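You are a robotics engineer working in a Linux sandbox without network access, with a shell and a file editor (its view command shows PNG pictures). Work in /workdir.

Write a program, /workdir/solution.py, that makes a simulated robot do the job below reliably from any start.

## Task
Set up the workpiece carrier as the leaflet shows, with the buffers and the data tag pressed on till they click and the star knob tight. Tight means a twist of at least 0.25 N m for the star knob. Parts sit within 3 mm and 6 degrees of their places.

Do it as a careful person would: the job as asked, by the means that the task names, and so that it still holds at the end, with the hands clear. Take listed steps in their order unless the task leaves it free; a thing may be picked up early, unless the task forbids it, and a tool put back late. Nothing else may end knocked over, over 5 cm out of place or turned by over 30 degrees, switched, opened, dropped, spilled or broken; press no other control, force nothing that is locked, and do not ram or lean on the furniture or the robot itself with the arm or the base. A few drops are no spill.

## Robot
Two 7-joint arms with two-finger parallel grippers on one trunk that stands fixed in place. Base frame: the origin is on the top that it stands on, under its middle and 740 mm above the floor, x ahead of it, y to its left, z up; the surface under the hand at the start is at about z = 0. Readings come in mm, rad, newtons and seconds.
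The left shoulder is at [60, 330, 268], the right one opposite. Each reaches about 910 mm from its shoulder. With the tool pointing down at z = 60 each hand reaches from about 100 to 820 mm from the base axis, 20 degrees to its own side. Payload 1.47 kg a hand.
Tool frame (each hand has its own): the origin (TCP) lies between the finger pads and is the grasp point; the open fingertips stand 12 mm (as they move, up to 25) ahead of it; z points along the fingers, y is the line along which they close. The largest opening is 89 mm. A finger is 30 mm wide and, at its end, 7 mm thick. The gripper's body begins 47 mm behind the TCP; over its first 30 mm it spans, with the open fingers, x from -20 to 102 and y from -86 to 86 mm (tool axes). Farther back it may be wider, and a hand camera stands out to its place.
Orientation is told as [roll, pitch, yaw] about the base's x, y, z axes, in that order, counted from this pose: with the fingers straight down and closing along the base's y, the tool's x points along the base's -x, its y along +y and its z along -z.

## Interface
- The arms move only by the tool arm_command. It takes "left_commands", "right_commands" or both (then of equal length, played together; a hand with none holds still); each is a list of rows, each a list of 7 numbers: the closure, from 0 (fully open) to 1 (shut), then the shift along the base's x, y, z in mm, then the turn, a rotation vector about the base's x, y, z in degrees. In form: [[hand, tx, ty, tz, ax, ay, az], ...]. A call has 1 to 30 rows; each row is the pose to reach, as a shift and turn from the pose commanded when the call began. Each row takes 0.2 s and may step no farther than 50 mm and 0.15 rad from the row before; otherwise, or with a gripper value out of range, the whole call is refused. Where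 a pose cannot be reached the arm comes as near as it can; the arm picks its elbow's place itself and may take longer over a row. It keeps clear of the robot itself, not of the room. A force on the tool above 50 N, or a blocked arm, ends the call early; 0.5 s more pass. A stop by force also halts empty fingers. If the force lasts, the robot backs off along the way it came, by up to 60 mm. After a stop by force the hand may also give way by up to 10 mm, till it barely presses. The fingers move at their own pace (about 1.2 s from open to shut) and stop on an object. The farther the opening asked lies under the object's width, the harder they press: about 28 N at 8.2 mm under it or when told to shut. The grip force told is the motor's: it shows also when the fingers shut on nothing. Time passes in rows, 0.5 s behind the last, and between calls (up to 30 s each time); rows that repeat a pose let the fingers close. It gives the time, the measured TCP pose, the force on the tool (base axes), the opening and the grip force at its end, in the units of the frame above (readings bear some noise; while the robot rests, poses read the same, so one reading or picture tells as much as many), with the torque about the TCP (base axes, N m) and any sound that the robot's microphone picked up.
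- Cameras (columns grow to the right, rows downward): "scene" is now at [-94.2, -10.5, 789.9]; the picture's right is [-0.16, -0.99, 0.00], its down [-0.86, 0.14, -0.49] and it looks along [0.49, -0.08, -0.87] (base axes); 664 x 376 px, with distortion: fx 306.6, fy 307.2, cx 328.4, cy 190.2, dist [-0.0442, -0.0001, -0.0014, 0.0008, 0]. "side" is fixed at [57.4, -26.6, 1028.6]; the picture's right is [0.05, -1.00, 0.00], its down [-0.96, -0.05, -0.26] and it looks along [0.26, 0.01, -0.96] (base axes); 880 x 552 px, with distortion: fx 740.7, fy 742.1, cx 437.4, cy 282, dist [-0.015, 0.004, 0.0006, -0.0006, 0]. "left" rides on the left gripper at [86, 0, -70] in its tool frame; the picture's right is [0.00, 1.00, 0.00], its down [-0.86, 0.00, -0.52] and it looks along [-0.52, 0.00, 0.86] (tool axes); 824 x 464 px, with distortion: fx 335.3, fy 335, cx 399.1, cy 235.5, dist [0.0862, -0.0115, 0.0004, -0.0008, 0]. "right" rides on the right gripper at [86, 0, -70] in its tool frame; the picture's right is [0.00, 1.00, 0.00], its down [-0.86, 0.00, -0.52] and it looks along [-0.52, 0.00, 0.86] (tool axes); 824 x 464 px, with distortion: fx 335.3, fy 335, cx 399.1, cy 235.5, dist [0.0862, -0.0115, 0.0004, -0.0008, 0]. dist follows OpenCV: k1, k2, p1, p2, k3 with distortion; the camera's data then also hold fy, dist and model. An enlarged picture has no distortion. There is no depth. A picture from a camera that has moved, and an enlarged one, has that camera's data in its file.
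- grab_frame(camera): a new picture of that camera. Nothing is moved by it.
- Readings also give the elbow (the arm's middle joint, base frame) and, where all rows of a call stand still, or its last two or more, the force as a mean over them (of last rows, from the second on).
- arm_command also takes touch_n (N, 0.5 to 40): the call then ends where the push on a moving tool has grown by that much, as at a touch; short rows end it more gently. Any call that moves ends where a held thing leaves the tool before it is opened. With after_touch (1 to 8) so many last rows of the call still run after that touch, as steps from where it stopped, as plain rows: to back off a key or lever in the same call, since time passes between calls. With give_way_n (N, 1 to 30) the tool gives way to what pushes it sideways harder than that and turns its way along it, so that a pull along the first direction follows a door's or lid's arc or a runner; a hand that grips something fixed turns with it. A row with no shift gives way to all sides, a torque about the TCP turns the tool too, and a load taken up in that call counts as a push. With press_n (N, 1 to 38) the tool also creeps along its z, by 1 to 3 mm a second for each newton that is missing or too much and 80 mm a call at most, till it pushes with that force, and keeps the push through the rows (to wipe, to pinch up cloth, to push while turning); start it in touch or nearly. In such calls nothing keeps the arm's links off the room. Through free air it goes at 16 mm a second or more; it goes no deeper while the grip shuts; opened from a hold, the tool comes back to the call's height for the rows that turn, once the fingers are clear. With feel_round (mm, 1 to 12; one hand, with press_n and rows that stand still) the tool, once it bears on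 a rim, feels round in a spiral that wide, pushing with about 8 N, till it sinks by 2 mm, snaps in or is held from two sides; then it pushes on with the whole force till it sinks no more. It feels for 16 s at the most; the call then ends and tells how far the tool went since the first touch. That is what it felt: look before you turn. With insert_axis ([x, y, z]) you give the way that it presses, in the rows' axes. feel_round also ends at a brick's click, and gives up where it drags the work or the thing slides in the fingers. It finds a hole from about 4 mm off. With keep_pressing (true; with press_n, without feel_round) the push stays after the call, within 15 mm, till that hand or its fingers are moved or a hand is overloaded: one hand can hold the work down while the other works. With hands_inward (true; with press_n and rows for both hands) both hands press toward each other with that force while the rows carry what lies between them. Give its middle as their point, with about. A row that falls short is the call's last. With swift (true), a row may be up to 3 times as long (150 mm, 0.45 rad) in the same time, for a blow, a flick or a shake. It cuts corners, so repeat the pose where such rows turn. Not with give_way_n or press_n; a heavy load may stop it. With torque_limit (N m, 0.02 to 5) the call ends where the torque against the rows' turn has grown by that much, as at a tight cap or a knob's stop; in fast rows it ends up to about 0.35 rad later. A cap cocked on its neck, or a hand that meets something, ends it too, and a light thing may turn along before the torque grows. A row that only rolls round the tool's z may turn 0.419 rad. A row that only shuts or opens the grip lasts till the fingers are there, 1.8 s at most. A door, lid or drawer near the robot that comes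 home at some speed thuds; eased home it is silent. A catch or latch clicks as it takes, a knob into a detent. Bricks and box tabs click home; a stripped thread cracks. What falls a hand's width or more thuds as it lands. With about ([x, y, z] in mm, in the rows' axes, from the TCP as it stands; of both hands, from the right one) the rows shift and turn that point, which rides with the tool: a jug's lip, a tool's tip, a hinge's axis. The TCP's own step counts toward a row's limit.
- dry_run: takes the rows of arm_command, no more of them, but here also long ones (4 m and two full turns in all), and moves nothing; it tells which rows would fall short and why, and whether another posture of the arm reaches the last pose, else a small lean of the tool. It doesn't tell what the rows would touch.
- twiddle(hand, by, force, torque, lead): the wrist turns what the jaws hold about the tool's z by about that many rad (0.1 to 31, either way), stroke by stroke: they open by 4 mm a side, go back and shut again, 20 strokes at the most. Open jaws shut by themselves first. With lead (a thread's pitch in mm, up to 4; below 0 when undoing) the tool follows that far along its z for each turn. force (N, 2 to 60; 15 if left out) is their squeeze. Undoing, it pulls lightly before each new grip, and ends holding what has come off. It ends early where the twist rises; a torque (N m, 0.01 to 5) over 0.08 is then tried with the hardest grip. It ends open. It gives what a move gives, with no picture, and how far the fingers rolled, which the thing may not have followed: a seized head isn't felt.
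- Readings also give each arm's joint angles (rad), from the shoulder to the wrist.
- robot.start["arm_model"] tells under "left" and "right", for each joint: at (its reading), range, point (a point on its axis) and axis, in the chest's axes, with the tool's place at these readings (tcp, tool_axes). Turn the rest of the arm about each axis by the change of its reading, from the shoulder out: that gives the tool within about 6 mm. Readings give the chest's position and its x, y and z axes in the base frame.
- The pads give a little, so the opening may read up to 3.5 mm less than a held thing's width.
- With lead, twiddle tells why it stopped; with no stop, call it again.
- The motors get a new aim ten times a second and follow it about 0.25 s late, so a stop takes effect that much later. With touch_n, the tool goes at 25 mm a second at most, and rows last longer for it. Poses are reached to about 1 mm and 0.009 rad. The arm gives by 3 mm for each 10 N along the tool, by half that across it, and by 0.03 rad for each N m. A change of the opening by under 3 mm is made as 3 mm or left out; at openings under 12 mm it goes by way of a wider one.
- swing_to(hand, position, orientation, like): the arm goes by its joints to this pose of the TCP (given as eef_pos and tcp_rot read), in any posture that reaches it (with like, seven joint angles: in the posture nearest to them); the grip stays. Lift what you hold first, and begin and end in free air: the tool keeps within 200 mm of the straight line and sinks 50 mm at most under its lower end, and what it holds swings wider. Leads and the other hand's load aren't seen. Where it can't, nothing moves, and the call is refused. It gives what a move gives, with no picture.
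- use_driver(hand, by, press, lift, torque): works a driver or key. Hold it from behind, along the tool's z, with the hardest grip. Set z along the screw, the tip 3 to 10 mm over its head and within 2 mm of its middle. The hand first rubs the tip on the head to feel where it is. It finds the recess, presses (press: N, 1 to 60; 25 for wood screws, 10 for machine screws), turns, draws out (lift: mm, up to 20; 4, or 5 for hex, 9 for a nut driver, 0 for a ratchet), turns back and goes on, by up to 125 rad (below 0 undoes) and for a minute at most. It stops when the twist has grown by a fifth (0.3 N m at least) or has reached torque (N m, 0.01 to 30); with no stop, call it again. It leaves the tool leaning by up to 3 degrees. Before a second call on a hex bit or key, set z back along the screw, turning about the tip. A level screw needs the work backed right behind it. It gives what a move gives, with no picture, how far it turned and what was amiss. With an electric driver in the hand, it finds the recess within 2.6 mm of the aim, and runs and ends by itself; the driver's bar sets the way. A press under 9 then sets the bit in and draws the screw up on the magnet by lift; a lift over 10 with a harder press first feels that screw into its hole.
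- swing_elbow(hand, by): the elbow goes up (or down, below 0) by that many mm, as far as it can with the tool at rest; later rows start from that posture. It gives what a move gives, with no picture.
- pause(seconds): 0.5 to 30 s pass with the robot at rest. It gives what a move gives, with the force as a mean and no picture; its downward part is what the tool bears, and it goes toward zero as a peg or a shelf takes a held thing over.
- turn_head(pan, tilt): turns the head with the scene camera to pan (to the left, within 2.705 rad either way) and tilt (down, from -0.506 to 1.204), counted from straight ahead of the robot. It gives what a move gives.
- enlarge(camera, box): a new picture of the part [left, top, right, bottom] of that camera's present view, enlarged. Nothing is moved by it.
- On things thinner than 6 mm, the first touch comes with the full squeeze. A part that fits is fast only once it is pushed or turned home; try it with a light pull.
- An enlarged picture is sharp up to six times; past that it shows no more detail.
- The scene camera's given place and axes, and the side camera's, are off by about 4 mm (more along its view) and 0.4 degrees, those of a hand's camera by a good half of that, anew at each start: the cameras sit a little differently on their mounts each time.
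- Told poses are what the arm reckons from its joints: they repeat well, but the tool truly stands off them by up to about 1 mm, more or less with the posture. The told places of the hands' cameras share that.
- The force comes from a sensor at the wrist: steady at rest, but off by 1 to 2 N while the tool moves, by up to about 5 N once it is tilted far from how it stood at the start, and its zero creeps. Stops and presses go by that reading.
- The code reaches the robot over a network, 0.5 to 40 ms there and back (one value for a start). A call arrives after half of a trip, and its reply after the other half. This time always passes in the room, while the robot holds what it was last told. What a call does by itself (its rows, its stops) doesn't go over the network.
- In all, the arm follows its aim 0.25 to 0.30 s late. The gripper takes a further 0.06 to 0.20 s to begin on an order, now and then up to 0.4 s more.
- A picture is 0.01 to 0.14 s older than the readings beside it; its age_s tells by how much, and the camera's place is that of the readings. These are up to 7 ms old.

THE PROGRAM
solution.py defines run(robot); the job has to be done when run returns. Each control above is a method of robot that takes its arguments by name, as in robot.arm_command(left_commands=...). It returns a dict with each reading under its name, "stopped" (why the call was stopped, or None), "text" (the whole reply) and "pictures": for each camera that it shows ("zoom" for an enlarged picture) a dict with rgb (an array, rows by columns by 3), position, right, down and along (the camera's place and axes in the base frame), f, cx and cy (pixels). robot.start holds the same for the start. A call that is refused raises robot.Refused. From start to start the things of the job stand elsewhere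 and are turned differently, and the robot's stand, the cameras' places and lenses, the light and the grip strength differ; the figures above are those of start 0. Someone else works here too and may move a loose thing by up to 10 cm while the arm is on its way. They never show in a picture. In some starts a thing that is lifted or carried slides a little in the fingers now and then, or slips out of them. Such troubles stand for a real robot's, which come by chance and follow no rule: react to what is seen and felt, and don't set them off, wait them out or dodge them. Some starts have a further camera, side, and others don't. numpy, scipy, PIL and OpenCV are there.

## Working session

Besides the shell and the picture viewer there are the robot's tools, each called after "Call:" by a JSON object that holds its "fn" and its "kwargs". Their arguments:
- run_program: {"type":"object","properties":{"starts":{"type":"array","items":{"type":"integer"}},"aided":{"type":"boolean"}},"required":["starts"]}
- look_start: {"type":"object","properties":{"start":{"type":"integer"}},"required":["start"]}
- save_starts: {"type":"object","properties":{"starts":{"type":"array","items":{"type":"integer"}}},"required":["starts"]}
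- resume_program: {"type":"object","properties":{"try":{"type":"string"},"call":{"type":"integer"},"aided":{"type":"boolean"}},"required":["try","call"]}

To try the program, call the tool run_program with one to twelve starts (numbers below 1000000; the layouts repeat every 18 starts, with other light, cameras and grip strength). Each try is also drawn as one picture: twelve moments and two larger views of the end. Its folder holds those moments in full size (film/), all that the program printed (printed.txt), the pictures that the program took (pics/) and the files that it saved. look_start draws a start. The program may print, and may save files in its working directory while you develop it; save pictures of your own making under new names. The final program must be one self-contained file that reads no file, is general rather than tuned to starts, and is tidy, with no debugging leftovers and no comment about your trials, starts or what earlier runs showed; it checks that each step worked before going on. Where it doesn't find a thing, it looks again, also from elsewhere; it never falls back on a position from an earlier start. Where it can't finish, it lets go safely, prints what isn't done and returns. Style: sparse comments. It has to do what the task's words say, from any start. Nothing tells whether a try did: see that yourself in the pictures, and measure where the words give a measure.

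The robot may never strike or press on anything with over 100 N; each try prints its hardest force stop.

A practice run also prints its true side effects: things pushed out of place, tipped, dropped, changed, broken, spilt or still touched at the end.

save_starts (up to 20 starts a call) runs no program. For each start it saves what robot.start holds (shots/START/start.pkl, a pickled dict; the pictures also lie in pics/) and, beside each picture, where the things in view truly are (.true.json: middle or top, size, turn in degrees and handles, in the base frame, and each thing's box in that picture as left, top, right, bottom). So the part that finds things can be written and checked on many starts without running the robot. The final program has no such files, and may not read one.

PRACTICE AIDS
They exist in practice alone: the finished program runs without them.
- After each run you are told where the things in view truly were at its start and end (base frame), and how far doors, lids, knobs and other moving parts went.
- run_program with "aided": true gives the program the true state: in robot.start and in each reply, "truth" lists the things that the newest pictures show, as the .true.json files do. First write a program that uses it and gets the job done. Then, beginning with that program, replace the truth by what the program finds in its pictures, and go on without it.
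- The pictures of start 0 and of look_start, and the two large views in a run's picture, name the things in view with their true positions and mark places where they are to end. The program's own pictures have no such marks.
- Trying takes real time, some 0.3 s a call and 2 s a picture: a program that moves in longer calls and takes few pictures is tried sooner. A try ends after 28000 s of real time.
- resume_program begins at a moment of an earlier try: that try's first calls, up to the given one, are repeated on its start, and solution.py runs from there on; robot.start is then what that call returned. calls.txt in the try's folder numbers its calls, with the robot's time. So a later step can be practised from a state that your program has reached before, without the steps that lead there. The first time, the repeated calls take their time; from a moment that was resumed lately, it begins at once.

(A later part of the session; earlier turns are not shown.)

```bash
cd /workdir && cat src/a_*.py src/b_*.py src/c_*.py
```

```text
"""Sets up the workpiece carrier: buffers, tag, bushes, pins, nest plate, washer, star knob.

Lengths are in mm. A pose is a 4 x 4 matrix. A thing's frame has its origin in the middle of
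its foot and its z along the way that is up once it is fitted.
"""
import functools
import heapq
import itertools
import warnings
from typing import NamedTuple

import cv2
import numpy as np
from scipy import ndimage
from scipy.spatial.transform import Rotation


# ---------------------------------------------------------------- geometry

UP = np.array([0.0, 0.0, 1.0])
DOWN = np.diag([-1.0, 1.0, -1.0])


def unit(v):
    v = np.asarray(v, float)
    return v / (norm(v)[..., None] + 1e-12)


def norm(v):
    return np.sqrt(np.einsum('...i,...i', v, v))


def wrap(angle):
    return (angle + np.pi) % (2 * np.pi) - np.pi


def angle_between(a, b):
    return np.degrees(np.arccos(np.clip(unit(a) @ unit(b), -1, 1)))


def rot(v):
    return cv2.Rodrigues(np.asarray(v, float))[0]


def rotvec(R):
    return Rotation.from_matrix(R).as_rotvec()


def turn_z(degrees):
    return rot([0, 0, np.radians(degrees)])


def turn_y(degrees):
    return rot([0, np.radians(degrees), 0])


def turn_onto(a, b):
    """The shortest rotation that takes direction a to direction b."""
    axis = np.cross(unit(a), unit(b))
    if norm(axis) < 1e-9:
        axis = np.cross(a, [0.6, 0.64, 0.48])
    return rot(unit(axis) * np.radians(angle_between(a, b)))


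def pose(p=(0, 0, 0), R=np.eye(3)):
    T = np.eye(4)
    T[:3, :3], T[:3, 3] = R, p
    return T


def inverse(T):
    return pose(-T[:3, :3].T @ T[:3, 3], T[:3, :3].T)


def apply(T, points):
    return np.asarray(points, float) @ T[:3, :3].T + T[:3, 3]


def shifted(T, by):
    return pose(T[:3, 3] + by, T[:3, :3])


def heading(T):
    return np.degrees(np.arctan2(T[1, 0], T[0, 0]))


def tool(yaw, lean=0.0):
    """Fingers down, the wrist leaning toward the bearing yaw, the camera on the upper side."""
    return turn_z(yaw) @ turn_y(lean) @ DOWN


def circle(count):
    t = (np.arange(count) + 0.5) * 2 * np.pi / count
    return np.c_[np.cos(t), np.sin(t), np.zeros(count)]


def box(centre, size):
    return pose(centre), np.array(size, float) / 2, False


def cylinder(x, y, radius, low, high):
    return pose([x, y, (low + high) / 2]), np.array([radius, radius, (high - low) / 2]), True


def distance(points, solid):
    """Signed distance from points to a box or a cylinder."""
    T, half, is_round = solid
    q = np.abs((points - T[:3, 3]) @ T[:3, :3])
    a, b, c = q[..., 0] - half[0], q[..., 1] - half[1], q[..., 2] - half[2]
    if is_round:
        a, b = np.hypot(q[..., 0], q[..., 1]) - half[0], -1e3
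    outside = np.maximum(a, 0) ** 2 + np.maximum(b, 0) ** 2 + np.maximum(c, 0) ** 2
    return np.sqrt(outside) + np.minimum(np.maximum(np.maximum(a, b), c), 0)


def box_surface(low, high, spacing):
    axes = [np.linspace(a, b, int(np.ceil((b - a) / spacing)) + 1) for a, b in zip(low, high)]
    grid = np.stack(np.meshgrid(*axes), -1).reshape(-1, 3)
    return grid[(np.isclose(grid, low) | np.isclose(grid, high)).any(1)]


# ---------------------------------------------------------------- the kit

# Outlines of the round things as (radius, height), from the foot up.
PROFILES = {
    'buffer': [(18.5, 0), (19, 0.5), (19, 19.5), (18.5, 20)],
    'tag': [(14.4, 0), (14.9, 0.5), (14.9, 12.3), (14.2, 13)],
    'bush': [(7.6, 0), (8.85, 1.7), (8.85, 14), (13.3, 14), (13.8, 14.5), (13.8, 22.5), (13.3, 23)],
    'thin pin': [(4.7, 0), (5.85, 1.6), (5.85, 18), (10.9, 18), (10.9, 30), (5.9, 30), (5.9, 47), (3.1, 53.5)],
    'thick pin': [(4.7, 0), (5.85, 1.6), (5.85, 18), (10.9, 18), (10.9, 30), (7.85, 30), (7.85, 47), (5, 53.5)],
    'washer': [(15.3, 0), (15.7, 0.4), (15.7, 7.6), (15.3, 8)],
    'knob': [(9.2, 0), (9.2, 16), (20, 16), (20, 25), (17.3, 27), (5, 28)],
    'corner stud': [(5, 0), (5, 12), (3.45, 15)],
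    'tag peg': [(3, 0), (3, 6), (1.4, 9)],
    'screw': [(3.85, 0), (3.85, 55), (2.8, 57)],
    'peg': [(3.65, 0), (3.65, 5), (3, 6)],
}
PROFILES['plain knob'] = PROFILES['knob']
# Radii of the circles that show on the under side and on the top.
FACE_CIRCLES = {
    'buffer': ([6, 9.5], [5.2, 9.5]), 'tag': ([4.7], [3.2, 10, 11.4]), 'bush': ([6.1], [6.1]),
    'washer': ([4.3], [4.3]), 'knob': ([5.2], []),
}
STAR_LOBE = 0.085
RESTING_TILTS = {'buffer': (0, 90, 180), 'tag': (0, 90, 180), 'bush': (0, 69, 90, 180), 'thin pin': (0, 90),
                 'thick pin': (0, 90), 'washer': (0, 180), 'knob': (0, 58, 90, 180)}
SHANK = {'bush': 14, 'thin pin': 18, 'thick pin': 18}
KIT = {'buffer': 4, 'tag': 1, 'bush': 2, 'thin pin': 1, 'thick pin': 1, 'nest': 1, 'washer': 1, 'knob': 1}
PLATE_TOP = 20.0
STUDS = [(84, 64), (-84, 64), (-84, -64), (84, -64)]
TAG_PEG = (0, -57)
BUSH_HOLES = [(-36, 0), (36, 0)]

# Flat things: size, circles on the top as (x, y, radius), and what stands on the top.
PLATES = {
    'carrier': ((200, 160, PLATE_TOP), [(*at, 9.15) for at in BUSH_HOLES] + [(*TAG_PEG, 15.4), (*TAG_PEG, 18.5)],
                [('corner stud', at) for at in STUDS] + [('tag peg', TAG_PEG), ('screw', (0, 0))]),
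    'board A': ((190, 220, 12), [],
                [('peg', (x, y)) for x in (-45, 45) for y in (0, 65)] + [('peg', (x, -60)) for x in (-60, 0, 60)]),
    'board B': ((200, 220, 24), [(-60, -5, 9.5), (60, -5, 9.5), (-30, -62, 6.5), (30, -62, 6.5)], []),
    'nest': ((180, 48, 16), [(-71, 0, 10), (-36, 0, 6.0), (0, 0, 4.3), (36, 0, 7.9), (71, 0, 10)], []),
}
LABELS = {'carrier': box((0, 56, PLATE_TOP), (100, 6, 0)), 'board A': box((0, -101, 12), (84, 6, 0)),
          'board B': box((0, -101, 24), (84, 6, 0))}
LEAFLET = pose((0, 48, 132.5), rot([np.radians(-20), 0, 0])), np.array([210, 1, 141.0]), False


def profile_solids(kind, x=0, y=0, z=0):
    profile = PROFILES[kind]
    return [cylinder(x, y, max(r0, r1) * (1 + STAR_LOBE * (kind == 'knob' and r1 > 12)), z + z0, z + z1)
            for (r0, z0), (r1, z1) in zip(profile, profile[1:]) if z1 > z0]


@functools.lru_cache(None)
def own_solids(kind):
    if kind == 'leaflet':
        return [LEAFLET, (pose((0, 192, 0), turn_z(180)) @ LEAFLET[0], *LEAFLET[1:])]
    if kind in PROFILES:
        return profile_solids(kind)
    size, _, posts = PLATES[kind]
    solids = [box((0, 0, size[2] / 2), size)]
    solids += [cylinder(*at, PROFILES[post][0][0], 0, size[2] + height(post)) for post, at in posts]
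    if kind == 'board B':
        solids += [box((x, 65, 15), (8, 64, 30)) for x in (-50, 50)]
    return solids


def height(kind):
    if kind == 'leaflet':
        return 265
    return PROFILES[kind][-1][1] if kind in PROFILES else PLATES[kind][0][2]


ROBOT_SOLIDS = [cylinder(0, 0, 62, 0, 130), cylinder(-20, 0, 40, 0, 800)] + [
    cylinder(60, y, *shape) for y in (-330, 330) for shape in ((64, 0, 12), (50, 0, 190), (75, 190, 330))]


class Thing:
    def __init__(self, kind, T, score=0.0):
        self.kind, self.T, self.score = kind, T, score
        self.seat = None

    @property
    def axis(self):
        return self.T[:3, 2]

    @property
    def centre(self):
        return apply(self.T, [0, 0, height(self.kind) / 2])

    @property
    def tilt(self):
        return angle_between(self.axis, UP)

    def solids(self):
        return [(self.T @ T, half, is_round) for T, half, is_round in own_solids(self.kind)]



def solids_of(things):
    return [solid for thing in things for solid in thing.solids()]


def ground_level(points, things):
    """The height of the plate or table under the points."""
    level = np.zeros(points.shape[:-1])
    for thing in things:
        if thing.kind in PLATES:
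            length, width, top = PLATES[thing.kind][0]
            over = (np.abs(apply(inverse(thing.T), points)[..., :2]) < [length / 2, width / 2]).all(-1)
            level = np.maximum(level, over * (thing.T[2, 3] + top))
    return level

# ---------------------------------------------------------------- arms

OPEN = 88.9
CAMERA = pose([86, 0, -70], turn_y(-31.1) @ turn_z(90))


class Trouble(Exception):
    """A step did not work; the job may still go on after a fresh look."""


def fingertip(gap):
    """How far the fingertips stand ahead of the TCP."""
    return np.sqrt(55 ** 2 - (35.5 - (OPEN - gap) / 2) ** 2) - 29.7


@functools.lru_cache(None)
def gripper_cloud(gap):
    """Points on the gripper in the tool frame, and the extra room that each of them needs."""
    tip, inner = fingertip(gap), gap / 2
    pieces = []
    for out, back, front, width, spacing, room in ((7.5, 20, 0, 15.5, 4, 0), (11, 38, 20, 16, 6, 0.5),
                                                   (22, 52, 38, 16, 8, 1.5), (42, 100, 52, 16, 12, 3)):
        piece = box_surface((-width, inner, tip - back), (width, inner + out, tip - front), spacing)
        pieces += [(piece, room), (piece * [1, -1, 1], room)]
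    pieces += [(box_surface((-38, -52, -150), (38, 52, -75), 15), 5),
               (box_surface((66, -16, -115), (103, 16, -48), 10), 4),
               (box_surface((-48, -48, -290), (48, 48, -150), 24), 10)]
    return (np.vstack([p for p, _ in pieces]),
            np.concatenate([np.full(len(p), room) for p, room in pieces]))


@functools.lru_cache(None)
def part_cloud(kind):
    if kind == 'nest':
        return box_surface((-90, -24, 0), (90, 24, 16), 8)
    return np.vstack([circle(24) * r + UP * z for r, z in PROFILES[kind]])


def cloud_clearance(points, room, solids):
    """The least distance from a cloud, or from each of several, to the table and the solids."""
    least = (points[..., 2] - room).min(-1)
    flat = points.reshape(-1, 3)
    middle, reach = (flat.max(0) + flat.min(0)) / 2, (flat.max(0) - flat.min(0)) / 2
    for solid in solids:
        T, half, _ = solid
        if (np.abs(T[:3, 3] - middle) - reach - np.abs(T[:3, :3]) @ half).max() < least.max() + 10:
            least = np.minimum(least, (distance(points, solid) - room).min(-1))
    return least


def clearance(T, gap, solids):
    points, room = gripper_cloud(round(gap))
    return cloud_clearance(apply(T, points), room, solids)


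def swing_and_spin(R):
    swing = turn_onto(-UP, R[:, 2])
    return rotvec(swing), np.radians(heading(swing.T @ R @ DOWN))


class Chain:
    """Kinematics of one arm."""

    def __init__(self, model, chest):
        self.zero, self.range = np.array(model['at']), np.array(model['range'])
        self.points, self.axes = np.array(model['point']) + chest, unit(model['axis'])
        self.tool = pose(np.array(model['tcp']) + chest,
                         Rotation.from_matrix(np.array(model['tool_axes']).T).as_matrix())

    def forward(self, q):
        R, t, points, axes = np.eye(3), np.zeros(3), [], []
        for point, axis, angle in zip(self.points, self.axes, q - self.zero):
            points.append(R @ point + t)
            axes.append(R @ axis)
            R = R @ rot(axis * angle)
            t = points[-1] - R @ point
        return pose(t, R) @ self.tool, np.array(points), np.array(axes)

    def bearing(self, T):
        wrist = T[:3, 3] - 200 * T[:3, 2] - self.points[0]
        return np.arctan2(wrist[1], wrist[0])

    def solve(self, T):
        """Joint angles that reach T with the elbow up, or None."""
        sense, bearing = self.axes[0, 2], self.bearing(T)
        roll = wrap(swing_and_spin(T[:3, :3])[1] - np.pi - bearing)
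        q = np.array([sense * bearing, -0.1, 0, 2.4, 0, 0.9, -sense * roll])
        weight = np.array([1, 1, 0.3, 1, 1, 1, 1])
        for _ in range(40):
            now, points, axes = self.forward(q)
            error = np.r_[(T[:3, 3] - now[:3, 3]) / 300, rotvec(T[:3, :3] @ now[:3, :3].T)]
            if np.abs(error).max() < 1e-3:
                q[6] = wrap(q[6])
                inside = (q > self.range[:, 0] + 0.03) & (q < self.range[:, 1] - 0.03)
                return q if inside[:6].all() else None
            J = np.vstack([np.cross(axes, now[:3, 3] - points).T / 300, axes.T]) * weight
            step = weight * (J.T @ np.linalg.solve(J @ J.T + 1e-3 * np.eye(6), error))
            q += step * min(1, 0.4 / np.abs(step).max())
        return None


class Hand:
    def __init__(self, cell, name):
        self.cell, self.name = cell, name
        self.side = 1 if name == 'left' else -1
        start = cell.robot.start
        self.chain = Chain(start['arm_model'][name], np.array(start['chest position']))
        self.opening = OPEN
        self.held = None
        self.grip = None
        self.mount = np.eye(4)
        self.mat = None

    def reading(self, what):
        return np.array(self.cell.reply[f'{self.name}_{what}'], float)

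    @property
    def T(self):
        R = Rotation.from_euler('xyz', self.reading('tcp_rot')).as_matrix()
        return pose(self.reading('eef_pos'), R @ DOWN)

    @property
    def gap(self):
        return float(self.reading('finger_gap'))

    def rows(self, poses):
        now, rows, last = self.T, [], np.zeros(3)
        for T in poses:
            v = rotvec(T[:3, :3] @ now[:3, :3].T)
            last = min((v, v - 2 * np.pi * unit(v)), key=lambda option: norm(option - last))
            rows.append([1 - self.opening / OPEN, *map(float, T[:3, 3] - now[:3, 3]), *map(float, np.degrees(last))])
        return rows

    def command(self, rows, **options):
        reply = self.cell.call('arm_command', **{self.name + '_commands': rows}, **options)
        return reply['stopped']

    def line(self, start, end, spin=None, step=40.0):
        """Poses along a straight line; spin is the turn about the tool's axis, the short way if None."""
        (swing0, spin0), (swing1, spin1) = swing_and_spin(start[:3, :3]), swing_and_spin(end[:3, :3])
        spin = wrap(spin1 - spin0) if spin is None else spin
        shift = end[:3, 3] - start[:3, 3]
        count = int(max(norm(shift) / step, (norm(swing1 - swing0) + abs(spin)) / 0.135)) + 1
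        return [pose(start[:3, 3] + t * shift,
                     rot(swing0 + t * (swing1 - swing0)) @ rot(UP * (spin0 + t * spin)) @ DOWN)
                for t in np.arange(1, count + 1) / count]

    def follow(self, poses):
        for first in range(0, len(poses), 21):
            stopped = self.command(self.rows(poses[first:first + 21]))
            if stopped:
                raise Trouble(f'{self.name} hand {stopped}')
        if norm(self.T[:3, 3] - poses[-1][:3, 3]) > 4 or norm(rotvec(self.T[:3, :3].T @ poses[-1][:3, :3])) > 0.04:
            raise Trouble(f'the {self.name} hand fell short')

    def move(self, T, step=40.0):
        self.follow(self.line(self.T, T, step=step))

    def shift(self, by, step=25.0, **options):
        """Moves by that much, whatever the tool bears; tells why the move was stopped."""
        count = int(norm(by) / step) + 1
        return self.command([[1 - self.opening / OPEN, *map(float, by * (k + 1) / count), 0, 0, 0] for k in range(count)], **options)

    def set_opening(self, opening):
        self.opening = float(np.clip(opening, 0, OPEN))
        self.shift(np.zeros(3))

    def in_reach(self, poses):
        picked = poses[::-1][::int(np.ceil(len(poses) / 30))][::-1]
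        try:
            reply = self.cell.robot.dry_run(**{self.name + '_commands': self.rows(picked)})
        except self.cell.robot.Refused:
            return False
        return 'fall short' not in reply['text']

    def effort(self, T):
        """How awkward it is to get to T; infinite where it is out of reach."""
        q = self.chain.solve(T)
        if q is None:
            return np.inf
        joints = self.chain.forward(q)[1][3:6]
        if cloud_clearance(joints, 60, solids_of(t for t in self.cell.things if t.kind == 'leaflet')) < 0:
            return np.inf
        strain = max(abs(q[6]) - 2.6, 0) * 6 + max(q[3] - 2.95, 0) * 10 + max(0.9 - q[3], 0) * 3
        return strain + 0.3 * abs(q[6] - self.reading('joint angles')[6]) + norm(T[:3, 3] - self.T[:3, 3]) / 500

    def spin_to(self, T):
        """The turn about the tool's axis that leads to T without passing the last joint's stop."""
        q = self.chain.solve(T)
        spins = []
        for where, joint in ((self.T, self.reading('joint angles')[6]), (T, 0 if q is None else q[6])):
            guess = np.pi + self.chain.bearing(where) + self.side * joint
            spins.append(guess + wrap(swing_and_spin(where[:3, :3])[1] - guess))
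        return spins[1] - spins[0]

    def room(self, T, solids):
        least = clearance(T, max(self.gap, self.opening), solids)
        if self.held:
            least = min(least, cloud_clearance(apply(T @ self.grip, part_cloud(self.held.kind)), 0, solids))
        return least

    def route(self, goal, then=()):
        """A free path to the goal from which the poses in then can be reached too, or None."""
        start, solids = self.T, self.cell.solids()
        needed = min(12, self.room(start, solids) - 2, self.room(goal, solids) - 2)
        spins = [self.spin_to(goal)]
        if abs(spins[0]) > np.pi + 0.5:
            spins.append(wrap(spins[0]))
        tries = 0
        for level, inward in ((0, 0), (95, 0), (130, 0), (130, 0.5), (200, 0), (200, 0.5), (320, 0.5), (320, 1)):
            over = [pose([*(T[:2, 3] + inward * (np.array([320, 120 * self.side]) - T[:2, 3])),
                          max(T[2, 3], level)], T[:3, :3]) for T in (start, goal)]
            for spin in spins:
                legs = ((start, over[0], None), (over[0], over[1], spin), (over[1], goal, None))
                legs = [leg for leg in legs if leg[0] is over[0] or not np.allclose(leg[0], leg[1])]
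                if any(self.room(T, solids) < needed for leg in legs for T in self.line(*leg, step=15)):
                    continue
                path = [T for leg in legs for T in self.line(*leg)]
                onward = [T for a, b in zip([goal, *then], then) for T in self.line(a, b)]
                if self.in_reach(path + onward):
                    return path
                tries += 1
                if tries > 3:
                    return None
        return None

    def go(self, goal, then=()):
        path = self.route(goal, then)
        if path:
            self.follow(path)
        return bool(path)

    def swing(self, T):
        """Goes by the joints to a pose high above the table, into the elbow-up posture."""
        if self.T[2, 3] < 320:
            self.move(shifted(self.T, UP * (340 - self.T[2, 3])))
        with warnings.catch_warnings():
            warnings.simplefilter('ignore')
            angles = Rotation.from_matrix(T[:3, :3] @ DOWN).as_euler('xyz')
        try:
            self.cell.call('swing_to', hand=self.name, position=T[:3, 3].tolist(), orientation=angles.tolist(),
                           like=self.chain.solve(T).tolist())
        except self.cell.robot.Refused as refusal:
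            raise Trouble(f'the {self.name} arm cannot swing: {refusal}')

    def park(self):
        goal = pose([300, 470 * self.side, 340], tool(180 + 30 * self.side))
        if norm(self.T[:3, 3] - goal[:3, 3]) > 10 and not self.go(goal):
            self.swing(goal)
```

```bash
cd /workdir && cat src/d_*.py
```

```text
# ---------------------------------------------------------------- outlines and pictures

def outline(kind, eye, step):
    """Points, tangents and weights of the edges that a thing shows to an eye in its own frame."""
    grain = 2.0 ** np.round(np.log2(norm(eye) / 60))
    return stored_outline(kind, tuple(np.round(eye / grain) * grain + 0.01), step)


@functools.lru_cache(3000)
def stored_outline(kind, eye, step):
    return (round_outline if kind in PROFILES else flat_outline)(kind, np.array(eye), step)


def ring(kind, radius, z, angles):
    if kind == 'knob' and radius > 12:
        radius = radius * (1 + STAR_LOBE * np.cos(6 * angles))
    return np.stack([radius * np.cos(angles), radius * np.sin(angles), np.full(len(angles), z)], 1)


def round_outline(kind, eye, step):
    profile = PROFILES[kind]
    count = 72
    angles = np.arange(count) * 2 * np.pi / count
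    rings = [ring(kind, r, z, angles) for r, z in profile]
    tangents = [unit(np.roll(P, -1, 0) - np.roll(P, 1, 0)) for P in rings]
    normals = [-UP] + [unit(np.cross(t0 + t1, b - a))
                       for a, b, t0, t1 in zip(rings, rings[1:], tangents, tangents[1:])] + [UP]
    pieces = []
    for i, P in enumerate(rings):
        below, above = (((eye - P) * n).sum(1) > 0 for n in normals[i:i + 2])
        crease = np.mean((normals[i] * normals[i + 1]).sum(-1)) < 0.6
        weight = np.where(below != above, 1.0, 0.5 * crease * below)
        weight[np.arange(count) % max(1, round(count * step / (2 * np.pi * profile[i][0]))) > 0] = 0
        pieces.append((P, tangents[i], weight))
    for i, (a, b) in enumerate(zip(rings, rings[1:])):
        if profile[i + 1][1] - profile[i][1] < 1.5:
            continue
        facing = ((eye - a) * normals[i + 1]).sum(1)
        for j in np.nonzero(facing * np.roll(facing, -1) < 0)[0]:
            k = (j + 1) % count
            share = facing[j] / (facing[j] - facing[k])
            pieces.append(line_piece(a[j] + share * (a[k] - a[j]), b[j] + share * (b[k] - b[j]), step))
    for outward, radii, z in zip((-1, 1), FACE_CIRCLES.get(kind, ()), (0, height(kind))):
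        if unit(eye - UP * z)[2] * outward > 0.2:
            pieces += [circle_piece((0, 0, z), r, step) for r in radii]
    points, tangents, weights = join(pieces)
    probes = points[:, None] + unit(eye - points)[:, None] * (0.6 * 1.35 ** np.arange(16))[:, None]
    radii, levels = np.array(profile, float).T
    limit = np.interp(probes[..., 2], levels + 1e-6 * np.arange(len(levels)), radii, left=0, right=0)
    if kind == 'knob':
        limit *= 1 + STAR_LOBE * (limit > 12) * np.cos(6 * np.arctan2(probes[..., 1], probes[..., 0]))
    seen = (np.hypot(probes[..., 0], probes[..., 1]) > limit - 0.15).all(1)
    return points[seen], tangents[seen], weights[seen]


def circle_piece(centre, radius, step):
    rim = circle(max(8, int(2 * np.pi * radius / step)))
    return rim * radius + centre, np.cross(UP, rim), 1.0


def line_piece(a, b, step, weight=1.0):
    a, b = np.array(a, float), np.array(b, float)
    count = int(norm(b - a) / step) + 1
    return a + (b - a) * ((np.arange(count) + 0.5) / count)[:, None], unit(b - a), weight


def join(pieces):
    points = np.vstack([p[0] for p in pieces])
    tangents = np.vstack([np.broadcast_to(p[1], p[0].shape) for p in pieces])
    weights = np.concatenate([np.broadcast_to(p[2], len(p[0])) for p in pieces])
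    return points[weights > 0], tangents[weights > 0], weights[weights > 0]


def flat_outline(kind, eye, step):
    if kind == 'leaflet':
        corners = [(-210, 96, 265), (-210, 0, 0.5), (210, 0, 0.5), (210, 96, 265)]
        return join([line_piece(a, b, 4 * step) for a, b in zip(corners, corners[1:])])
    (length, width, top), circles, posts = PLATES[kind]
    corners = np.array([(1, 1, 0), (-1, 1, 0), (-1, -1, 0), (1, -1, 0)]) * [length / 2, width / 2, 0]
    pieces = [circle_piece((x, y, top), r, step) for x, y, r in circles]
    for a, b in zip(corners, np.roll(corners, -1, 0)):
        facing = unit(eye - a) @ unit(a + b)
        pieces.append(line_piece(a + UP * top, b + UP * top, 2.5 * step, 0.5 if facing > 0 else 1.0))
        if kind == 'nest' and facing > 0.1:
            pieces.append(line_piece(a, b, 2.5 * step))
    for post, at in posts:
        points, tangents, weights = outline(post, np.round((eye - [*at, top]) / 10) * 10, step)
        pieces.append((points + [*at, top], tangents, weights))
    points, tangents, weights = join(pieces)
    seen = ~hidden(points, eye, own_solids(kind)[1:], -1.5)
    return points[seen], tangents[seen], weights[seen]


def hidden(points, eye, solids, grow):
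    """Which points lie behind one of the solids."""
    result, directions = np.zeros(len(points), bool), unit(points - eye)
    for T, half, is_round in solids:
        half, toward = np.maximum(half + grow, 0.1), T[:3, 3] - eye
        tangent = toward @ toward - half @ half
        close = np.nonzero(directions @ toward > (np.sqrt(tangent) if tangent > 0 else -np.inf))[0]
        if len(close) == 0:
            continue
        start, ray = -toward @ T[:3, :3], (points[close] - eye) @ T[:3, :3] + 1e-9
        near, far = ((-np.sign(ray) * half - start) / ray).max(1), ((np.sign(ray) * half - start) / ray).min(1)
        if is_round:
            a, b = (ray[:, :2] ** 2).sum(1), ray[:, :2] @ start[:2]
            root = np.sqrt(np.maximum(b * b - a * (start[:2] @ start[:2] - half[0] ** 2), 0))
            near, far = np.maximum(near, (-b - root) / a), np.minimum(far, (-b + root) / a)
        result[close] |= (near < far) & (near < 1) & (far > 0)
    return result


def finger_solids(T, gap):
    solids = []
    for side, (out, back, front) in itertools.product((-1, 1), ((8, 20, 0), (11, 38, 20), (22, 52, 38), (42, 100, 52))):
        centre = (0, side * (gap + out) / 2, fingertip(gap) - (back + front) / 2)
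        solids.append((T @ pose(centre), np.array([32, out, back - front]) / 2, False))
    return solids


def sample(image, pixels):
    grid = np.asarray(pixels, np.float32)
    values = cv2.remap(image, grid.reshape(len(grid), -1, 2), None, cv2.INTER_LINEAR, borderMode=cv2.BORDER_REPLICATE)
    return values.reshape(grid.shape[:-1] + image.shape[2:])


def ramp(x, zero, one):
    return np.clip((x - zero) / (one - zero), 0, 1)


def mat_colour(view):
    colours = view.smooth(1.6)[::4, ::4].reshape(-1, 3)
    r, g, b = np.log(colours + 8).T
    green = np.where(g > np.maximum(r, b), g - (r + b) / 2, -1)
    return np.median(colours[green > np.percentile(green, 70)], 0)


def tints(rgb, mat):
    """How well each pixel fits each colour, judged against the colour of the mat."""
    r, g, b = np.moveaxis(np.log(rgb / mat + 0.08), -1, 0)
    warm, light, reddish = (r + g) / 2 - b, (r + g + b) / 3, ramp(r - g, 0.6, 0.9)
    yellow, blue = ramp(warm, 0.25, 0.5) * (1 - reddish), ramp(-warm, 0.25, 0.45)
    plain = (1 - reddish) * (1 - yellow) * (1 - blue)
    grey = plain * ramp((r + b) / 2 - g, 0.06, 0.13)
    black = np.maximum(ramp(light, -0.5, -1.0) * (1 - reddish) * (1 - yellow), grey * ramp(light, 0.15, -0.3))
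    glare = ramp(rgb.min(-1), 170, 210) * ramp(rgb[..., 0], 225, 245)
    return {'red': reddish * ramp(g - b, 0.6, 0.4), 'yellow': np.maximum(yellow, 0.55 * glare), 'blue': blue, 'plain': np.maximum(plain, glare),
            'black': black, 'covered': 1 - plain + grey, 'white': grey * ramp(light, 0, 0.3)}


def edge_layers(rgb, count=8):
    """The strength of the edges in a picture, a layer for each direction."""
    shades = np.log(rgb + 30)
    shades = 1.4 * shades - 0.82 * shades.mean(2, keepdims=True)
    gx, gy = (cv2.Sobel(shades, cv2.CV_32F, *order) / 4 for order in ((1, 0), (0, 1)))
    a, b = (gx * gx - gy * gy).sum(2), 2 * (gx * gy).sum(2)
    size, direction = np.sqrt(np.hypot(a, b)), np.arctan2(b, a) / 2
    pixels, across = np.indices(size.shape)[::-1].transpose(1, 2, 0), np.dstack([np.cos(direction), np.sin(direction)])
    ridge = size >= np.maximum(sample(size, pixels + across), sample(size, pixels - across))
    strength = ridge * size ** 2 / (size ** 2 + 0.09 ** 2)
    return np.array([strength * ramp(np.cos(2 * (direction - k * np.pi / count)), 0.5, 0.85) for k in range(count)], np.float32)


class View:
    """An enlarged picture of a hand's camera."""

    def __init__(self, picture, hand, T, gap):
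        self.hand, self.tool, self.fingers = hand, T, finger_solids(T, gap)
        axes = np.array([picture['right'], picture['down'], picture['along']]).T
        self.told = pose(picture['position'], Rotation.from_matrix(axes).as_matrix())
        self.f, self.middle = picture['f'], np.array([picture['cx'], picture['cy']])
        self.rgb = picture['rgb']
        self.size = np.array(self.rgb.shape[1::-1])
        self.slack = np.eye(4)
        self.blurred = {}

    def smooth(self, sigma):
        if sigma not in self.blurred:
            self.blurred[sigma] = cv2.GaussianBlur(self.rgb.astype(np.float32), (0, 0), sigma)
        return self.blurred[sigma]

    def edges(self):
        return edge_layers(self.smooth(0.8)).max(0)

    def tints(self):
        return tints(self.smooth(1.6), self.hand.mat)

    @property
    def T(self):
        return self.told @ self.hand.mount @ self.slack

    @property
    def eye(self):
        return self.T[:3, 3]

    def project(self, points):
        local = apply(inverse(self.T), points)
        return local[..., :2] / np.maximum(local[..., 2:], 1) * self.f + self.middle

    def ground(self, pixels):
        """Where the rays through the pixels meet the table."""
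        rays = np.c_[(pixels - self.middle) / self.f, np.ones(len(pixels))] @ self.T[:3, :3].T
        return self.eye + rays * self.eye[2] / np.maximum(-rays[:, 2:], 0.05)

    def scale(self, point):
        """Pixels for each mm."""
        return self.f / max(apply(inverse(self.T), point)[2], 1)

    def sees(self, points, solids=()):
        pixels = self.project(points)
        seen = ((pixels > 3) & (pixels < self.size - 4)).all(1)
        if seen.any():
            seen[seen] = ~hidden(points[seen], self.eye, self.fingers, 0.7) & ~hidden(points[seen], self.eye, solids, -0.5)
        return seen


def spacing(view, thing):
    return max(1.5, round(5 / view.scale(thing.centre)) / 2)


def measure(view, thing, reach, solids=()):
    """Looks for the picture's edges within reach (mm) of the thing's outline.

    Gives the outline's points, the directions in which a move of them shows, how far off the
    edges lie along these, the points' weights and the edges' strengths.
    """
    eye = apply(inverse(thing.T), view.eye)
    scale = view.scale(thing.centre)
    points, tangents, weights = outline(thing.kind, eye, spacing(view, thing))
    points, tangents = apply(thing.T, points), tangents @ thing.T[:3, :3].T
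    seen = view.sees(points, solids) & (norm(np.cross(tangents, unit(points - view.eye))) > 0.25)
    points, tangents, weights = points[seen], tangents[seen], weights[seen]
    if len(points) < 6:
        return None
    pixels = view.project(points)
    along = unit(view.project(points + 0.1 * tangents) - pixels)
    across = along[:, ::-1] * [1, -1]
    normals = unit(np.cross(tangents, points - view.eye))
    gain = ((view.project(points + 0.1 * normals) - pixels) * across).sum(1) / 0.1
    pitch = 2.0 ** np.clip(np.round(np.log2(reach * scale / 7)), 0, 2)
    half = max(2, int(np.ceil(reach * scale / pitch)))
    offsets = np.arange(-half - 2, half + 3) * pitch
    grid = pixels[:, None] + across[:, None] * offsets[:, None]
    image = view.smooth(0.8 * pitch)
    colours = sum(sample(image, grid + along[:, None] * k * pitch) for k in (-1.5, 0, 1.5)) / 3
    change = (colours[:, 2:] - colours[:, :-2]) / (colours.mean((1, 2)) + 30)[:, None, None]
    grey = change.mean(2, keepdims=True)
    slope = np.sqrt(grey[..., 0] ** 2 + 2 * ((change - grey) ** 2).sum(2))
    before, at, after = slope[:, :-2], slope[:, 1:-1], slope[:, 2:]
    strength = np.where((at >= before) & (at > after), at ** 2 / (at ** 2 + 0.06 ** 2), 0)
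    place = offsets[2:-2] + pitch * np.clip(0.5 * (before - after) / np.minimum(before - 2 * at + after, -1e-6), -0.5, 0.5)
    best = np.argmax((strength + 0.3 * np.minimum(at, 1) * (strength > 0)) * np.exp(-0.5 * (place / (0.8 * half * pitch)) ** 2), 1)
    rows = np.arange(len(points))
    return points, normals, place[rows, best] / gain, weights, strength[rows, best]


def twist_rows(points, normals, T):
    """How a small shift and turn in the axes of T moves the points along their normals."""
    local, direction = apply(inverse(T), points), normals @ T[:3, :3]
    return np.c_[direction, np.cross(local, direction)]


def nudged(T, twist):
    return T @ pose(twist[:3], rot(twist[3:]))


def solve_robustly(A, offsets, weights, tolerance, stiffness, pull=0):
    x = np.zeros(A.shape[1])
    for width in (3, 2, 1.5, 1, 1):
        w = weights / (1 + ((offsets - A @ x) / (width * tolerance)) ** 2) ** 2
        x = np.linalg.solve(A.T @ (A * w[:, None]) + np.diag(stiffness), A.T @ (w * offsets) + stiffness * pull)
    return x


FREE = (10, 10, 10, 0.3, 0.3, 0.3)
FLAT = (10, 10, 1e-4, 1e-6, 1e-6, 0.3)
UPRIGHT = (10, 10, 10, 1e-6, 1e-6, 0.3)


def refine(thing, views, reaches, freedom=FREE, solids=()):
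    """Fits the thing's pose to the edges. freedom: how far it may be off, along and about its own axes."""
    middle = pose(UP * height(thing.kind) / 2 * (thing.kind in PROFILES))
    stiffness, moved = 1 / np.array(freedom) ** 2, np.zeros(6)
    for reach in reaches:
        rows = []
        for view in views:
            found = measure(view, thing, reach, solids)
            if found:
                points, normals, offsets, weights, strengths = found
                tolerance = max(0.3 * reach, 0.6 / view.scale(thing.centre))
                rows.append(np.c_[twist_rows(points, normals, thing.T @ middle) / tolerance,
                                  offsets / tolerance, weights * strengths])
        if not rows:
            break
        rows = np.vstack(rows)
        twist = solve_robustly(rows[:, :6], rows[:, 6], rows[:, 7], 1, stiffness, -moved)
        thing.T = nudged(thing.T @ middle, twist) @ inverse(middle)
        moved += twist
    return thing


def edge_support(thing, views, solids=()):
    """The share of the outline that the pictures bear out, and the outline's visible length."""
    hits = total = 0.0
    for view in views:
        tolerance = max(0.5, 0.9 / view.scale(thing.centre))
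        found = measure(view, thing, 2 * tolerance, solids)
        if found:
            offsets, weights, strengths = found[2:]
            weights = weights * spacing(view, thing)
            hits += (weights * strengths * np.exp(-0.5 * (offsets / tolerance) ** 2)).sum()
            total += weights.sum()
    return hits / (total + 10), total


def calibrate(views, plates, reaches):
    """Fits the flat things and the mounts of the cameras together; each view may be a little off."""
    hands = list({view.hand: 0 for view in views})
    spread = np.concatenate([FLAT] * len(plates) + [(2, 2, 2, 0.005, 0.005, 0.005)] * len(hands)
                            + [(0.4, 0.4, 0.4, 0.001, 0.001, 0.001)] * len(views))
    for reach in reaches:
        blocks = []
        for (i, plate), (k, view) in itertools.product(enumerate(plates), enumerate(views)):
            found = measure(view, plate, reach)
            if found:
                points, normals, offsets, weights, strengths = found
                block = np.zeros((len(points), len(spread) // 6, 6))
                block[:, i] = twist_rows(points, normals, plate.T)
                block[:, len(plates) + hands.index(view.hand)] = block[:, k - len(views)] = -twist_rows(points, normals, view.T)
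                tolerance = max(0.3 * reach, 0.6 / view.scale(plate.centre))
                blocks.append(np.c_[block.reshape(len(points), -1) / tolerance, offsets / tolerance, 0.2 * weights * strengths])
        rows = np.vstack(blocks)
        so_far = [np.r_[T[:3, 3], rotvec(T[:3, :3])] for T in [h.mount for h in hands] + [v.slack for v in views]]
        twists = iter(solve_robustly(rows[:, :-2], rows[:, -2], rows[:, -1], 1, 1 / spread ** 2,
                                     -np.r_[np.zeros(6 * len(plates)), np.ravel(so_far)]).reshape(-1, 6))
        for plate in plates:
            plate.T = nudged(plate.T, next(twists))
        for hand in hands:
            hand.mount = nudged(hand.mount, next(twists))
        for view in views:
            view.slack = nudged(view.slack, next(twists))
```

```bash
cd /workdir && cat src/e_*.py
```

```text
# ---------------------------------------------------------------- finding things

CELL = 4.0
AREA = np.stack(np.meshgrid(np.arange(20, 700, CELL), np.arange(-620, 620, CELL), [0.0], indexing='ij'), -1)[:, :, 0]
REVERSAL = {'buffer': 20, 'tag': 13, 'thin pin': 48, 'thick pin': 48}
TINT = {'buffer': 'black', 'thick pin': 'black', 'tag': 'yellow', 'bush': 'yellow', 'knob': 'red',
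        'washer': 'plain', 'thin pin': 'plain', 'nest': 'blue'}


def plan_views(views, images, z, solids=()):
    """Each image as a map of the area at height z; NaN where its view does not see."""
    points = (AREA + UP * np.asarray(z)[..., None]).reshape(-1, 3)
    maps = [np.where(view.sees(points, solids).reshape(AREA.shape[:2]),
                     sample(image.astype(np.float32), view.project(points).reshape(*AREA.shape[:2], 2)), np.nan)
            for view, image in zip(views, images)]
    return np.array(maps)


def tint_map(views, tint, z, solids=()):
    return plan_views(views, [view.tints[tint] for view in views], z, solids)


def mean_seen(maps):
    return np.nansum(maps, 0) / np.maximum(np.isfinite(maps).sum(0), 1)


def peaks(scores, spacing, least):
    cells = np.argwhere((scores == ndimage.maximum_filter(scores, int(2 * spacing / CELL) + 1)) & (scores > least))
    return sorted(map(tuple, cells), key=lambda cell: -scores[cell])


def rectangles(filled, inner, outer, turns, least=0.25):
    """Poses on the table at which the inner rectangle is filled and the rest of the outer one is empty."""
    reach = int(norm(outer[1][:2]) / CELL) + 3
    grid = np.stack(np.meshgrid(*[np.arange(-reach, reach + 1) * CELL] * 2, [0], indexing='ij'), -1)[:, :, 0]
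    scores = []
    for turn in turns:
        inside, around = (ramp(distance(grid @ turn_z(turn), (T, half + 99 * UP, False)), CELL / 2, -CELL / 2)
                          for T, half, _ in (inner, outer))
        kernel = inside / inside.sum() - (around - inside) / (around - inside).sum()
        scores.append(cv2.filter2D(filled.astype(np.float32), -1, kernel.astype(np.float32), borderType=cv2.BORDER_CONSTANT))
    scores = np.array(scores)
    return [pose(AREA[cell], turn_z(turns[scores[:, cell[0], cell[1]].argmax()])) for cell in peaks(scores.max(0), 60, least)]


def find_flat(kind, views, others, likely_heading=None):
    """The best fit for the carrier, a board or the nest, clear of the others; None if there is none."""
    length, width, top = PLATES[kind][0]
    solids, options = solids_of(others), []
    for level in (0, 30) if kind == 'nest' else (0,):
        places = rectangles(mean_seen(tint_map(views, TINT.get(kind, 'covered'), top + level)),
                            box((0, 0, 0), (length, width, 0)), box((0, 0, 0), (length + 30, width + 30, 0)), range(0, 180, 4))
        places = [T for T in places if all(norm(T[:2, 3] - other.T[:2, 3]) > 120 for other in others if other.kind != 'nest')]
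        for T, turn in itertools.product(places[:4], range(0, 360, 90 if 'board' in kind else 180)):
            thing = Thing(kind, shifted(T, UP * level) @ pose(R=turn_z(turn)))
            refine(thing, views, (14, 9, 6, 4), UPRIGHT if kind == 'nest' else FLAT, solids)
            share, length_seen = np.transpose([edge_support(refine(Thing(kind, thing.T), [view], (4, 2.5, 1.5), FLAT, solids), [view], solids)
                                               for view in views])
            thing.score = share @ length_seen / (length_seen.sum() + 5)
            if thing.score > 0.25:
                likely = 0 if likely_heading is None else 0.15 * np.cos(np.radians(heading(thing.T) - likely_heading))
                options.append((thing.score + likely, thing))
    return max(options, key=lambda option: option[0], default=(0, None))[1]


def find_leaflet(views, solids):
    """Finds the foot of the leaflet, which faces the robot."""
    white = mean_seen(tint_map(views, 'white', 0, solids))
    places = rectangles(white, box((0, 6, 0), (420, 12, 0)), box((0, 0, 0), (450, 24, 0)), range(-130, -50, 2), 0.45)
    return [refine(Thing('leaflet', T), views, (10, 6, 4), FLAT) for T in places[:1]]


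def find_clutter(views, things):
    """Boxes round whatever else covers the mat, and a map of the bare mat."""
    solids = ROBOT_SOLIDS + solids_of(things)
    maps = tint_map(views, 'covered', 0, solids)
    bare = np.nan_to_num(maps, nan=1).min(0) < 0.5
    covered = ndimage.binary_opening(ndimage.binary_closing(~bare & np.isfinite(maps).any(0), iterations=2), iterations=7)
    boxes, band = [], 8
    for row in range(0, len(covered), band):
        for run, in ndimage.find_objects(ndimage.label(covered[row:row + band].mean(0) > 0.5)[0]):
            low, high = AREA[row, run.start], AREA[row, run.stop - 1] + [band * CELL, 0, 80]
            boxes.append(box((low + high) / 2, high - low))
    return boxes, bare


def spots(views, tint, things, clutter):
    """Places of that tint where the pictures show edges that the known things do not account for."""
    covers = ROBOT_SOLIDS + solids_of(t for t in things if t.kind not in PLATES) + [(T, half + 15, False) for T, half, _ in clutter]
    covers += [(t.T @ LABELS[t.kind][0], *LABELS[t.kind][1:]) for t in things if t.kind in LABELS]
    images = []
    for view in views:
        edges = ramp(view.edges, 0.4, 0.8).astype(np.float32)
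        for thing in (t for t in things if t.kind in PLATES):
            points = outline(thing.kind, apply(inverse(thing.T), view.eye), 1)[0]
            for pixel in view.project(apply(thing.T, np.vstack([points, points * [1, 1, 0]]))).round().astype(int).tolist():
                cv2.circle(edges, pixel, 3, 0, -1)
        grid = np.indices(edges.shape)[::-1, 1::3, 1::3].transpose(1, 2, 0)
        covered = hidden(view.ground(grid.reshape(-1, 2)), view.eye, covers + view.fingers, 4).reshape(grid.shape[:2])
        free = cv2.resize(np.float32(~covered), tuple(view.size))
        blobs = [cv2.GaussianBlur(image * free, (0, 0), width * view.scale(view.ground(view.size[None] / 2)[0]))
                 for image, width in ((edges, 12), (np.float32(view.tints[tint]), 7))]
        images.append(np.sqrt(blobs[0] * blobs[1]))
    level = ground_level(AREA, things) + 14
    scores = mean_seen(plan_views(views, images, level, ROBOT_SOLIDS + solids_of(t for t in things if t.kind == 'leaflet')))
    return [AREA[cell] + UP * level[cell] for cell in peaks(scores, 12, 0.08)]


def axis_choices(kind):
    tilts = (0, 90) if 'pin' in kind else (0, 14, 27, 40, 53, 66, 78, 90, 106, 122, 140, 160, 180)
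    counts = [max(1, round((48 if 'pin' in kind else 26) * np.sin(np.radians(tilt)))) for tilt in tilts]
    return [turn_z(360 * k / count) @ turn_y(tilt) for tilt, count in zip(tilts, counts) for k in range(count)]


@functools.lru_cache(None)
def template(kind, slant):
    """The outline and some inner points, about the thing's middle, as seen from that many degrees off its axis."""
    shape = 'plain knob' if kind == 'knob' else kind
    points, tangents, weights = round_outline(shape, turn_y(slant) @ [0, 0.01, 400], 2.5)
    levels = np.linspace(2, height(kind) - 2, 3)
    inner = np.vstack([circle(6) * 0.7 * np.interp(z, *np.array(PROFILES[kind]).T[::-1]) + UP * z for z in levels])
    return points - UP * height(kind) / 2, tangents, weights, inner - UP * height(kind) / 2


class Patch:
    """A view's surroundings of a point, at one pixel to the mm, as evidence for edges and tints."""
    HALF = 64

    def __init__(self, view, point, solids):
        self.point, self.range = point, norm(view.eye - point)
        self.axes = turn_onto(UP, point - view.eye)
        plane = np.indices((2 * self.HALF,) * 2)[::-1].transpose(1, 2, 0) - self.HALF
        places = point + plane @ self.axes[:, :2].T
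        self.seen = view.sees(places.reshape(-1, 3), solids).reshape(places.shape[:2])
        rgb = sample(view.smooth(0.8 if view.scale(point) < 2.2 else 1.6), view.project(places))
        edges = [cv2.GaussianBlur(cv2.dilate(layer, np.ones((3, 3))), (0, 0), 0.9) for layer in edge_layers(rgb)]
        self.edges = np.array([layer - np.maximum(1.1 * cv2.GaussianBlur(layer, (0, 0), 5), 0.3) for layer in edges]) * self.seen
        self.tints = tints(rgb, view.hand.mat)

    def flatten(self, offsets):
        local = offsets @ self.axes
        return local[:, :2] / (1 + local[:, 2:] / self.range)

    def scores(self, kind, turns, heights, shifts):
        """Evidence for the thing, for each of its turns, with its middle at that height and each shift."""
        tint = np.minimum(self.tints[TINT[kind]] - 0.5, 0.5 * (TINT[kind] != 'plain')) * self.seen
        layers = np.float32(np.concatenate([self.edges, tint[None]])).ravel()
        size = 2 * self.HALF
        steps = self.flatten(shifts).round().astype(int) @ [1, size]
        result = []
        for R, z in zip(turns, heights):
            back = -self.axes[:, 2] @ R
            points, tangents, weights, inner = template(kind, 5 * round(angle_between(back, UP) / 5))
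            R = R @ turn_z(np.degrees(np.arctan2(back[1], back[0])))
            pixels = self.flatten(np.vstack([points, inner]) @ R.T + UP * (z - self.point[2])).round().astype(int)
            along = tangents @ R.T @ self.axes
            layer = np.r_[np.round(np.arctan2(along[:, 0], -along[:, 1]) * 8 / np.pi).astype(int) % 8, [8] * len(inner)]
            cells = layer * size * size + (pixels + self.HALF) @ [1, size]
            result.append(np.r_[weights, [1.0] * len(inner)] @ layers.take(cells[:, None] + steps, mode='clip'))
        return np.array(result)


def resting_heights(kind, R, levels):
    """The heights of the thing's middle where it lies on one of the levels or stands in a hole there."""
    lift = -((part_cloud(kind) - UP * height(kind) / 2) @ R[2]).min()
    sunk = [level - SHANK[kind] for level in levels if kind in SHANK and R[2, 2] > 0.99 and level > SHANK[kind]]
    return [level + lift for level in [*levels, *sunk]]


def gleam(view, pin, solids):
    """Evidence for a polished pin, whose edges are faint: it stands out from the ground all along."""
    spine = apply(pin.T, np.arange(0.5, height(pin.kind))[:, None] * UP)
    across = np.cross(pin.axis, unit(pin.centre - view.eye))
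    offsets = np.r_[-22, -18, 18, 22, np.arange(-3.5, 4)]
    light = np.log(sample(view.smooth(0.8), view.project(spine[:, None] + offsets[:, None] * unit(across))).mean(2) + 20)
    contrast = np.maximum(np.abs(light[:, 4:] - np.median(light[:, :4])).max(1), np.ptp(light[:, 4:], axis=1))
    return (2 * ramp(contrast, 0.15, 0.4) - 1.4)[view.sees(spine, solids)].sum() * norm(across)


def evidence(thing, views, solids):
    """How much of the pictures the thing explains, in mm of edge for each view that sees it."""
    total = []
    for view in views:
        share, length = edge_support(thing, [view], solids)
        inner = apply(thing.T, template(thing.kind, 0)[3] + UP * height(thing.kind) / 2)
        inner = inner[view.sees(inner, solids)]
        if len(inner) > 4:
            tint = tints(sample(view.smooth(0.8), view.project(inner)[None]), view.hand.mat)[TINT[thing.kind]].mean()
            total.append((share - 0.3) * length - 150 * max(0.55 - tint, 0)
                         + (gleam(view, thing, solids) if thing.kind == 'thin pin' else 0))
    return sum(total) / max(len(total), 1.5)


def implausibility(thing, things):
    """A penalty for a thing that floats, sinks into another or leans on nothing."""
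    points = apply(thing.T, part_cloud(thing.kind))
    room = np.min([distance(points, solid) for solid in solids_of(things) + ROBOT_SOLIDS], 0)
    if thing.kind in SHANK and thing.tilt < 10 and any(
            norm(apply(t.T, [x, y, 0])[:2] - thing.centre[:2]) < 4 for t in things if t.kind in PLATES for x, y, _ in PLATES[t.kind][1]):
        return 0
    misfit = max(abs(min(room.min(), points[:, 2].min())) - 2.5, 0)
    leaning = room[points[:, 2] > points[:, 2].min() + 4].min() < 3
    resting = min(abs(thing.tilt - tilt) for tilt in RESTING_TILTS[thing.kind]) < 8
    return 6 * misfit + 20 * (not leaning and not resting) + 6 * (thing.tilt > 100)


def judged(kind, T, views, things):
    solids = ROBOT_SOLIDS + solids_of(things)
    thing = refine(Thing(kind, T), views, (3, 2, 1.5, 1), (5, 5, 5, 0.1, 0.1, 0.3), solids)
    if kind == 'washer' and thing.tilt > 90:
        thing.T = thing.T @ pose(UP * height(kind), turn_y(180))
    thing.score = evidence(thing, views, solids) - implausibility(thing, things)
    return thing


def search(kinds, point, views, things, keep=3):
    """Poses of things of these kinds that rest near the point, the best first."""
    views = [view for view in views if view.sees(point + circle(6) * 10, ROBOT_SOLIDS).sum() > 2]
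    patches = [Patch(view, point, ROBOT_SOLIDS + solids_of(t for t in things if t.kind not in PLATES)) for view in views]
    shifts = np.stack(np.meshgrid(*[np.arange(-16, 17, 1.6)] * 2, [0]), -1).reshape(-1, 3)
    levels = set(ground_level(point + shifts, things))
    found = []
    for kind in kinds if views else ():
        turns, heights = zip(*[(R, z) for R in axis_choices(kind) for z in resting_heights(kind, R, levels)])
        scores = sum(patch.scores(kind, turns, heights, shifts) for patch in patches)
        taken = []
        for k in np.argsort(-scores.max(1)):
            if all(angle_between(turns[k][:, 2], turns[j][:, 2]) > 20 or abs(heights[k] - heights[j]) > 5 for j in taken):
                taken.append(k)
            if len(taken) == keep:
                break
        options = [judged(kind, pose([*(point + shifts[scores[k].argmax()])[:2], heights[k]], turns[k] @ turn_z(spin))
                          @ pose(-UP * height(kind) / 2), views, things)
                   for k in taken for spin in ((0, 20, 40) if kind == 'knob' else (0,))]
        best = max(options, key=lambda thing: thing.score)
        if kind in REVERSAL:
            options.append(judged(kind, best.T @ pose(UP * REVERSAL[kind], turn_y(180)), views, things))
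        found += options
    return sorted(found, key=lambda thing: -thing.score)


def find_parts(views, wanted, things, clutter, ruled_out):
    """Finds the wanted number of each kind of round part among the known things."""
    parts = []
    for tint in ('red', 'yellow', 'black', 'plain'):
        kinds = [kind for kind in wanted if wanted[kind] and TINT[kind] == tint and kind in PROFILES]
        if not kinds:
            continue
        places = spots(views, tint, things + parts, clutter)[:14 if tint == 'plain' else sum(wanted[k] for k in kinds) + 4]
        options = [thing for point in places for thing in search(kinds, point, views, things + parts)]
        for thing in sorted(options, key=lambda thing: -thing.score):
            if (thing.score > 0 and sum(part.kind == thing.kind for part in parts) < wanted[thing.kind]
                    and all(norm(thing.centre - other.centre) > 20 for other in parts + [t for t in ruled_out if t.kind == thing.kind])):
                parts.append(thing)
    return parts


def settle(thing, views, solids):
    """Takes a thing that nearly stands or lies for one that does so exactly, and fits it again."""
    nearest = 90 * round(thing.tilt / 90)
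    freedom = (5, 5, 5, 0.1, 0.1, 0.3)
    if abs(thing.tilt - nearest) < (3 if thing.kind == 'nest' else 7):
        axis = unit(thing.axis * ([1, 1, 0] if nearest == 90 else UP))
        thing.T = pose(thing.centre - axis * height(thing.kind) / 2, turn_onto(thing.axis, axis) @ thing.T[:3, :3])
        freedom = freedom if nearest == 90 else UPRIGHT
    return refine(thing, views, (1.5, 1, 0.8), freedom, solids)
```

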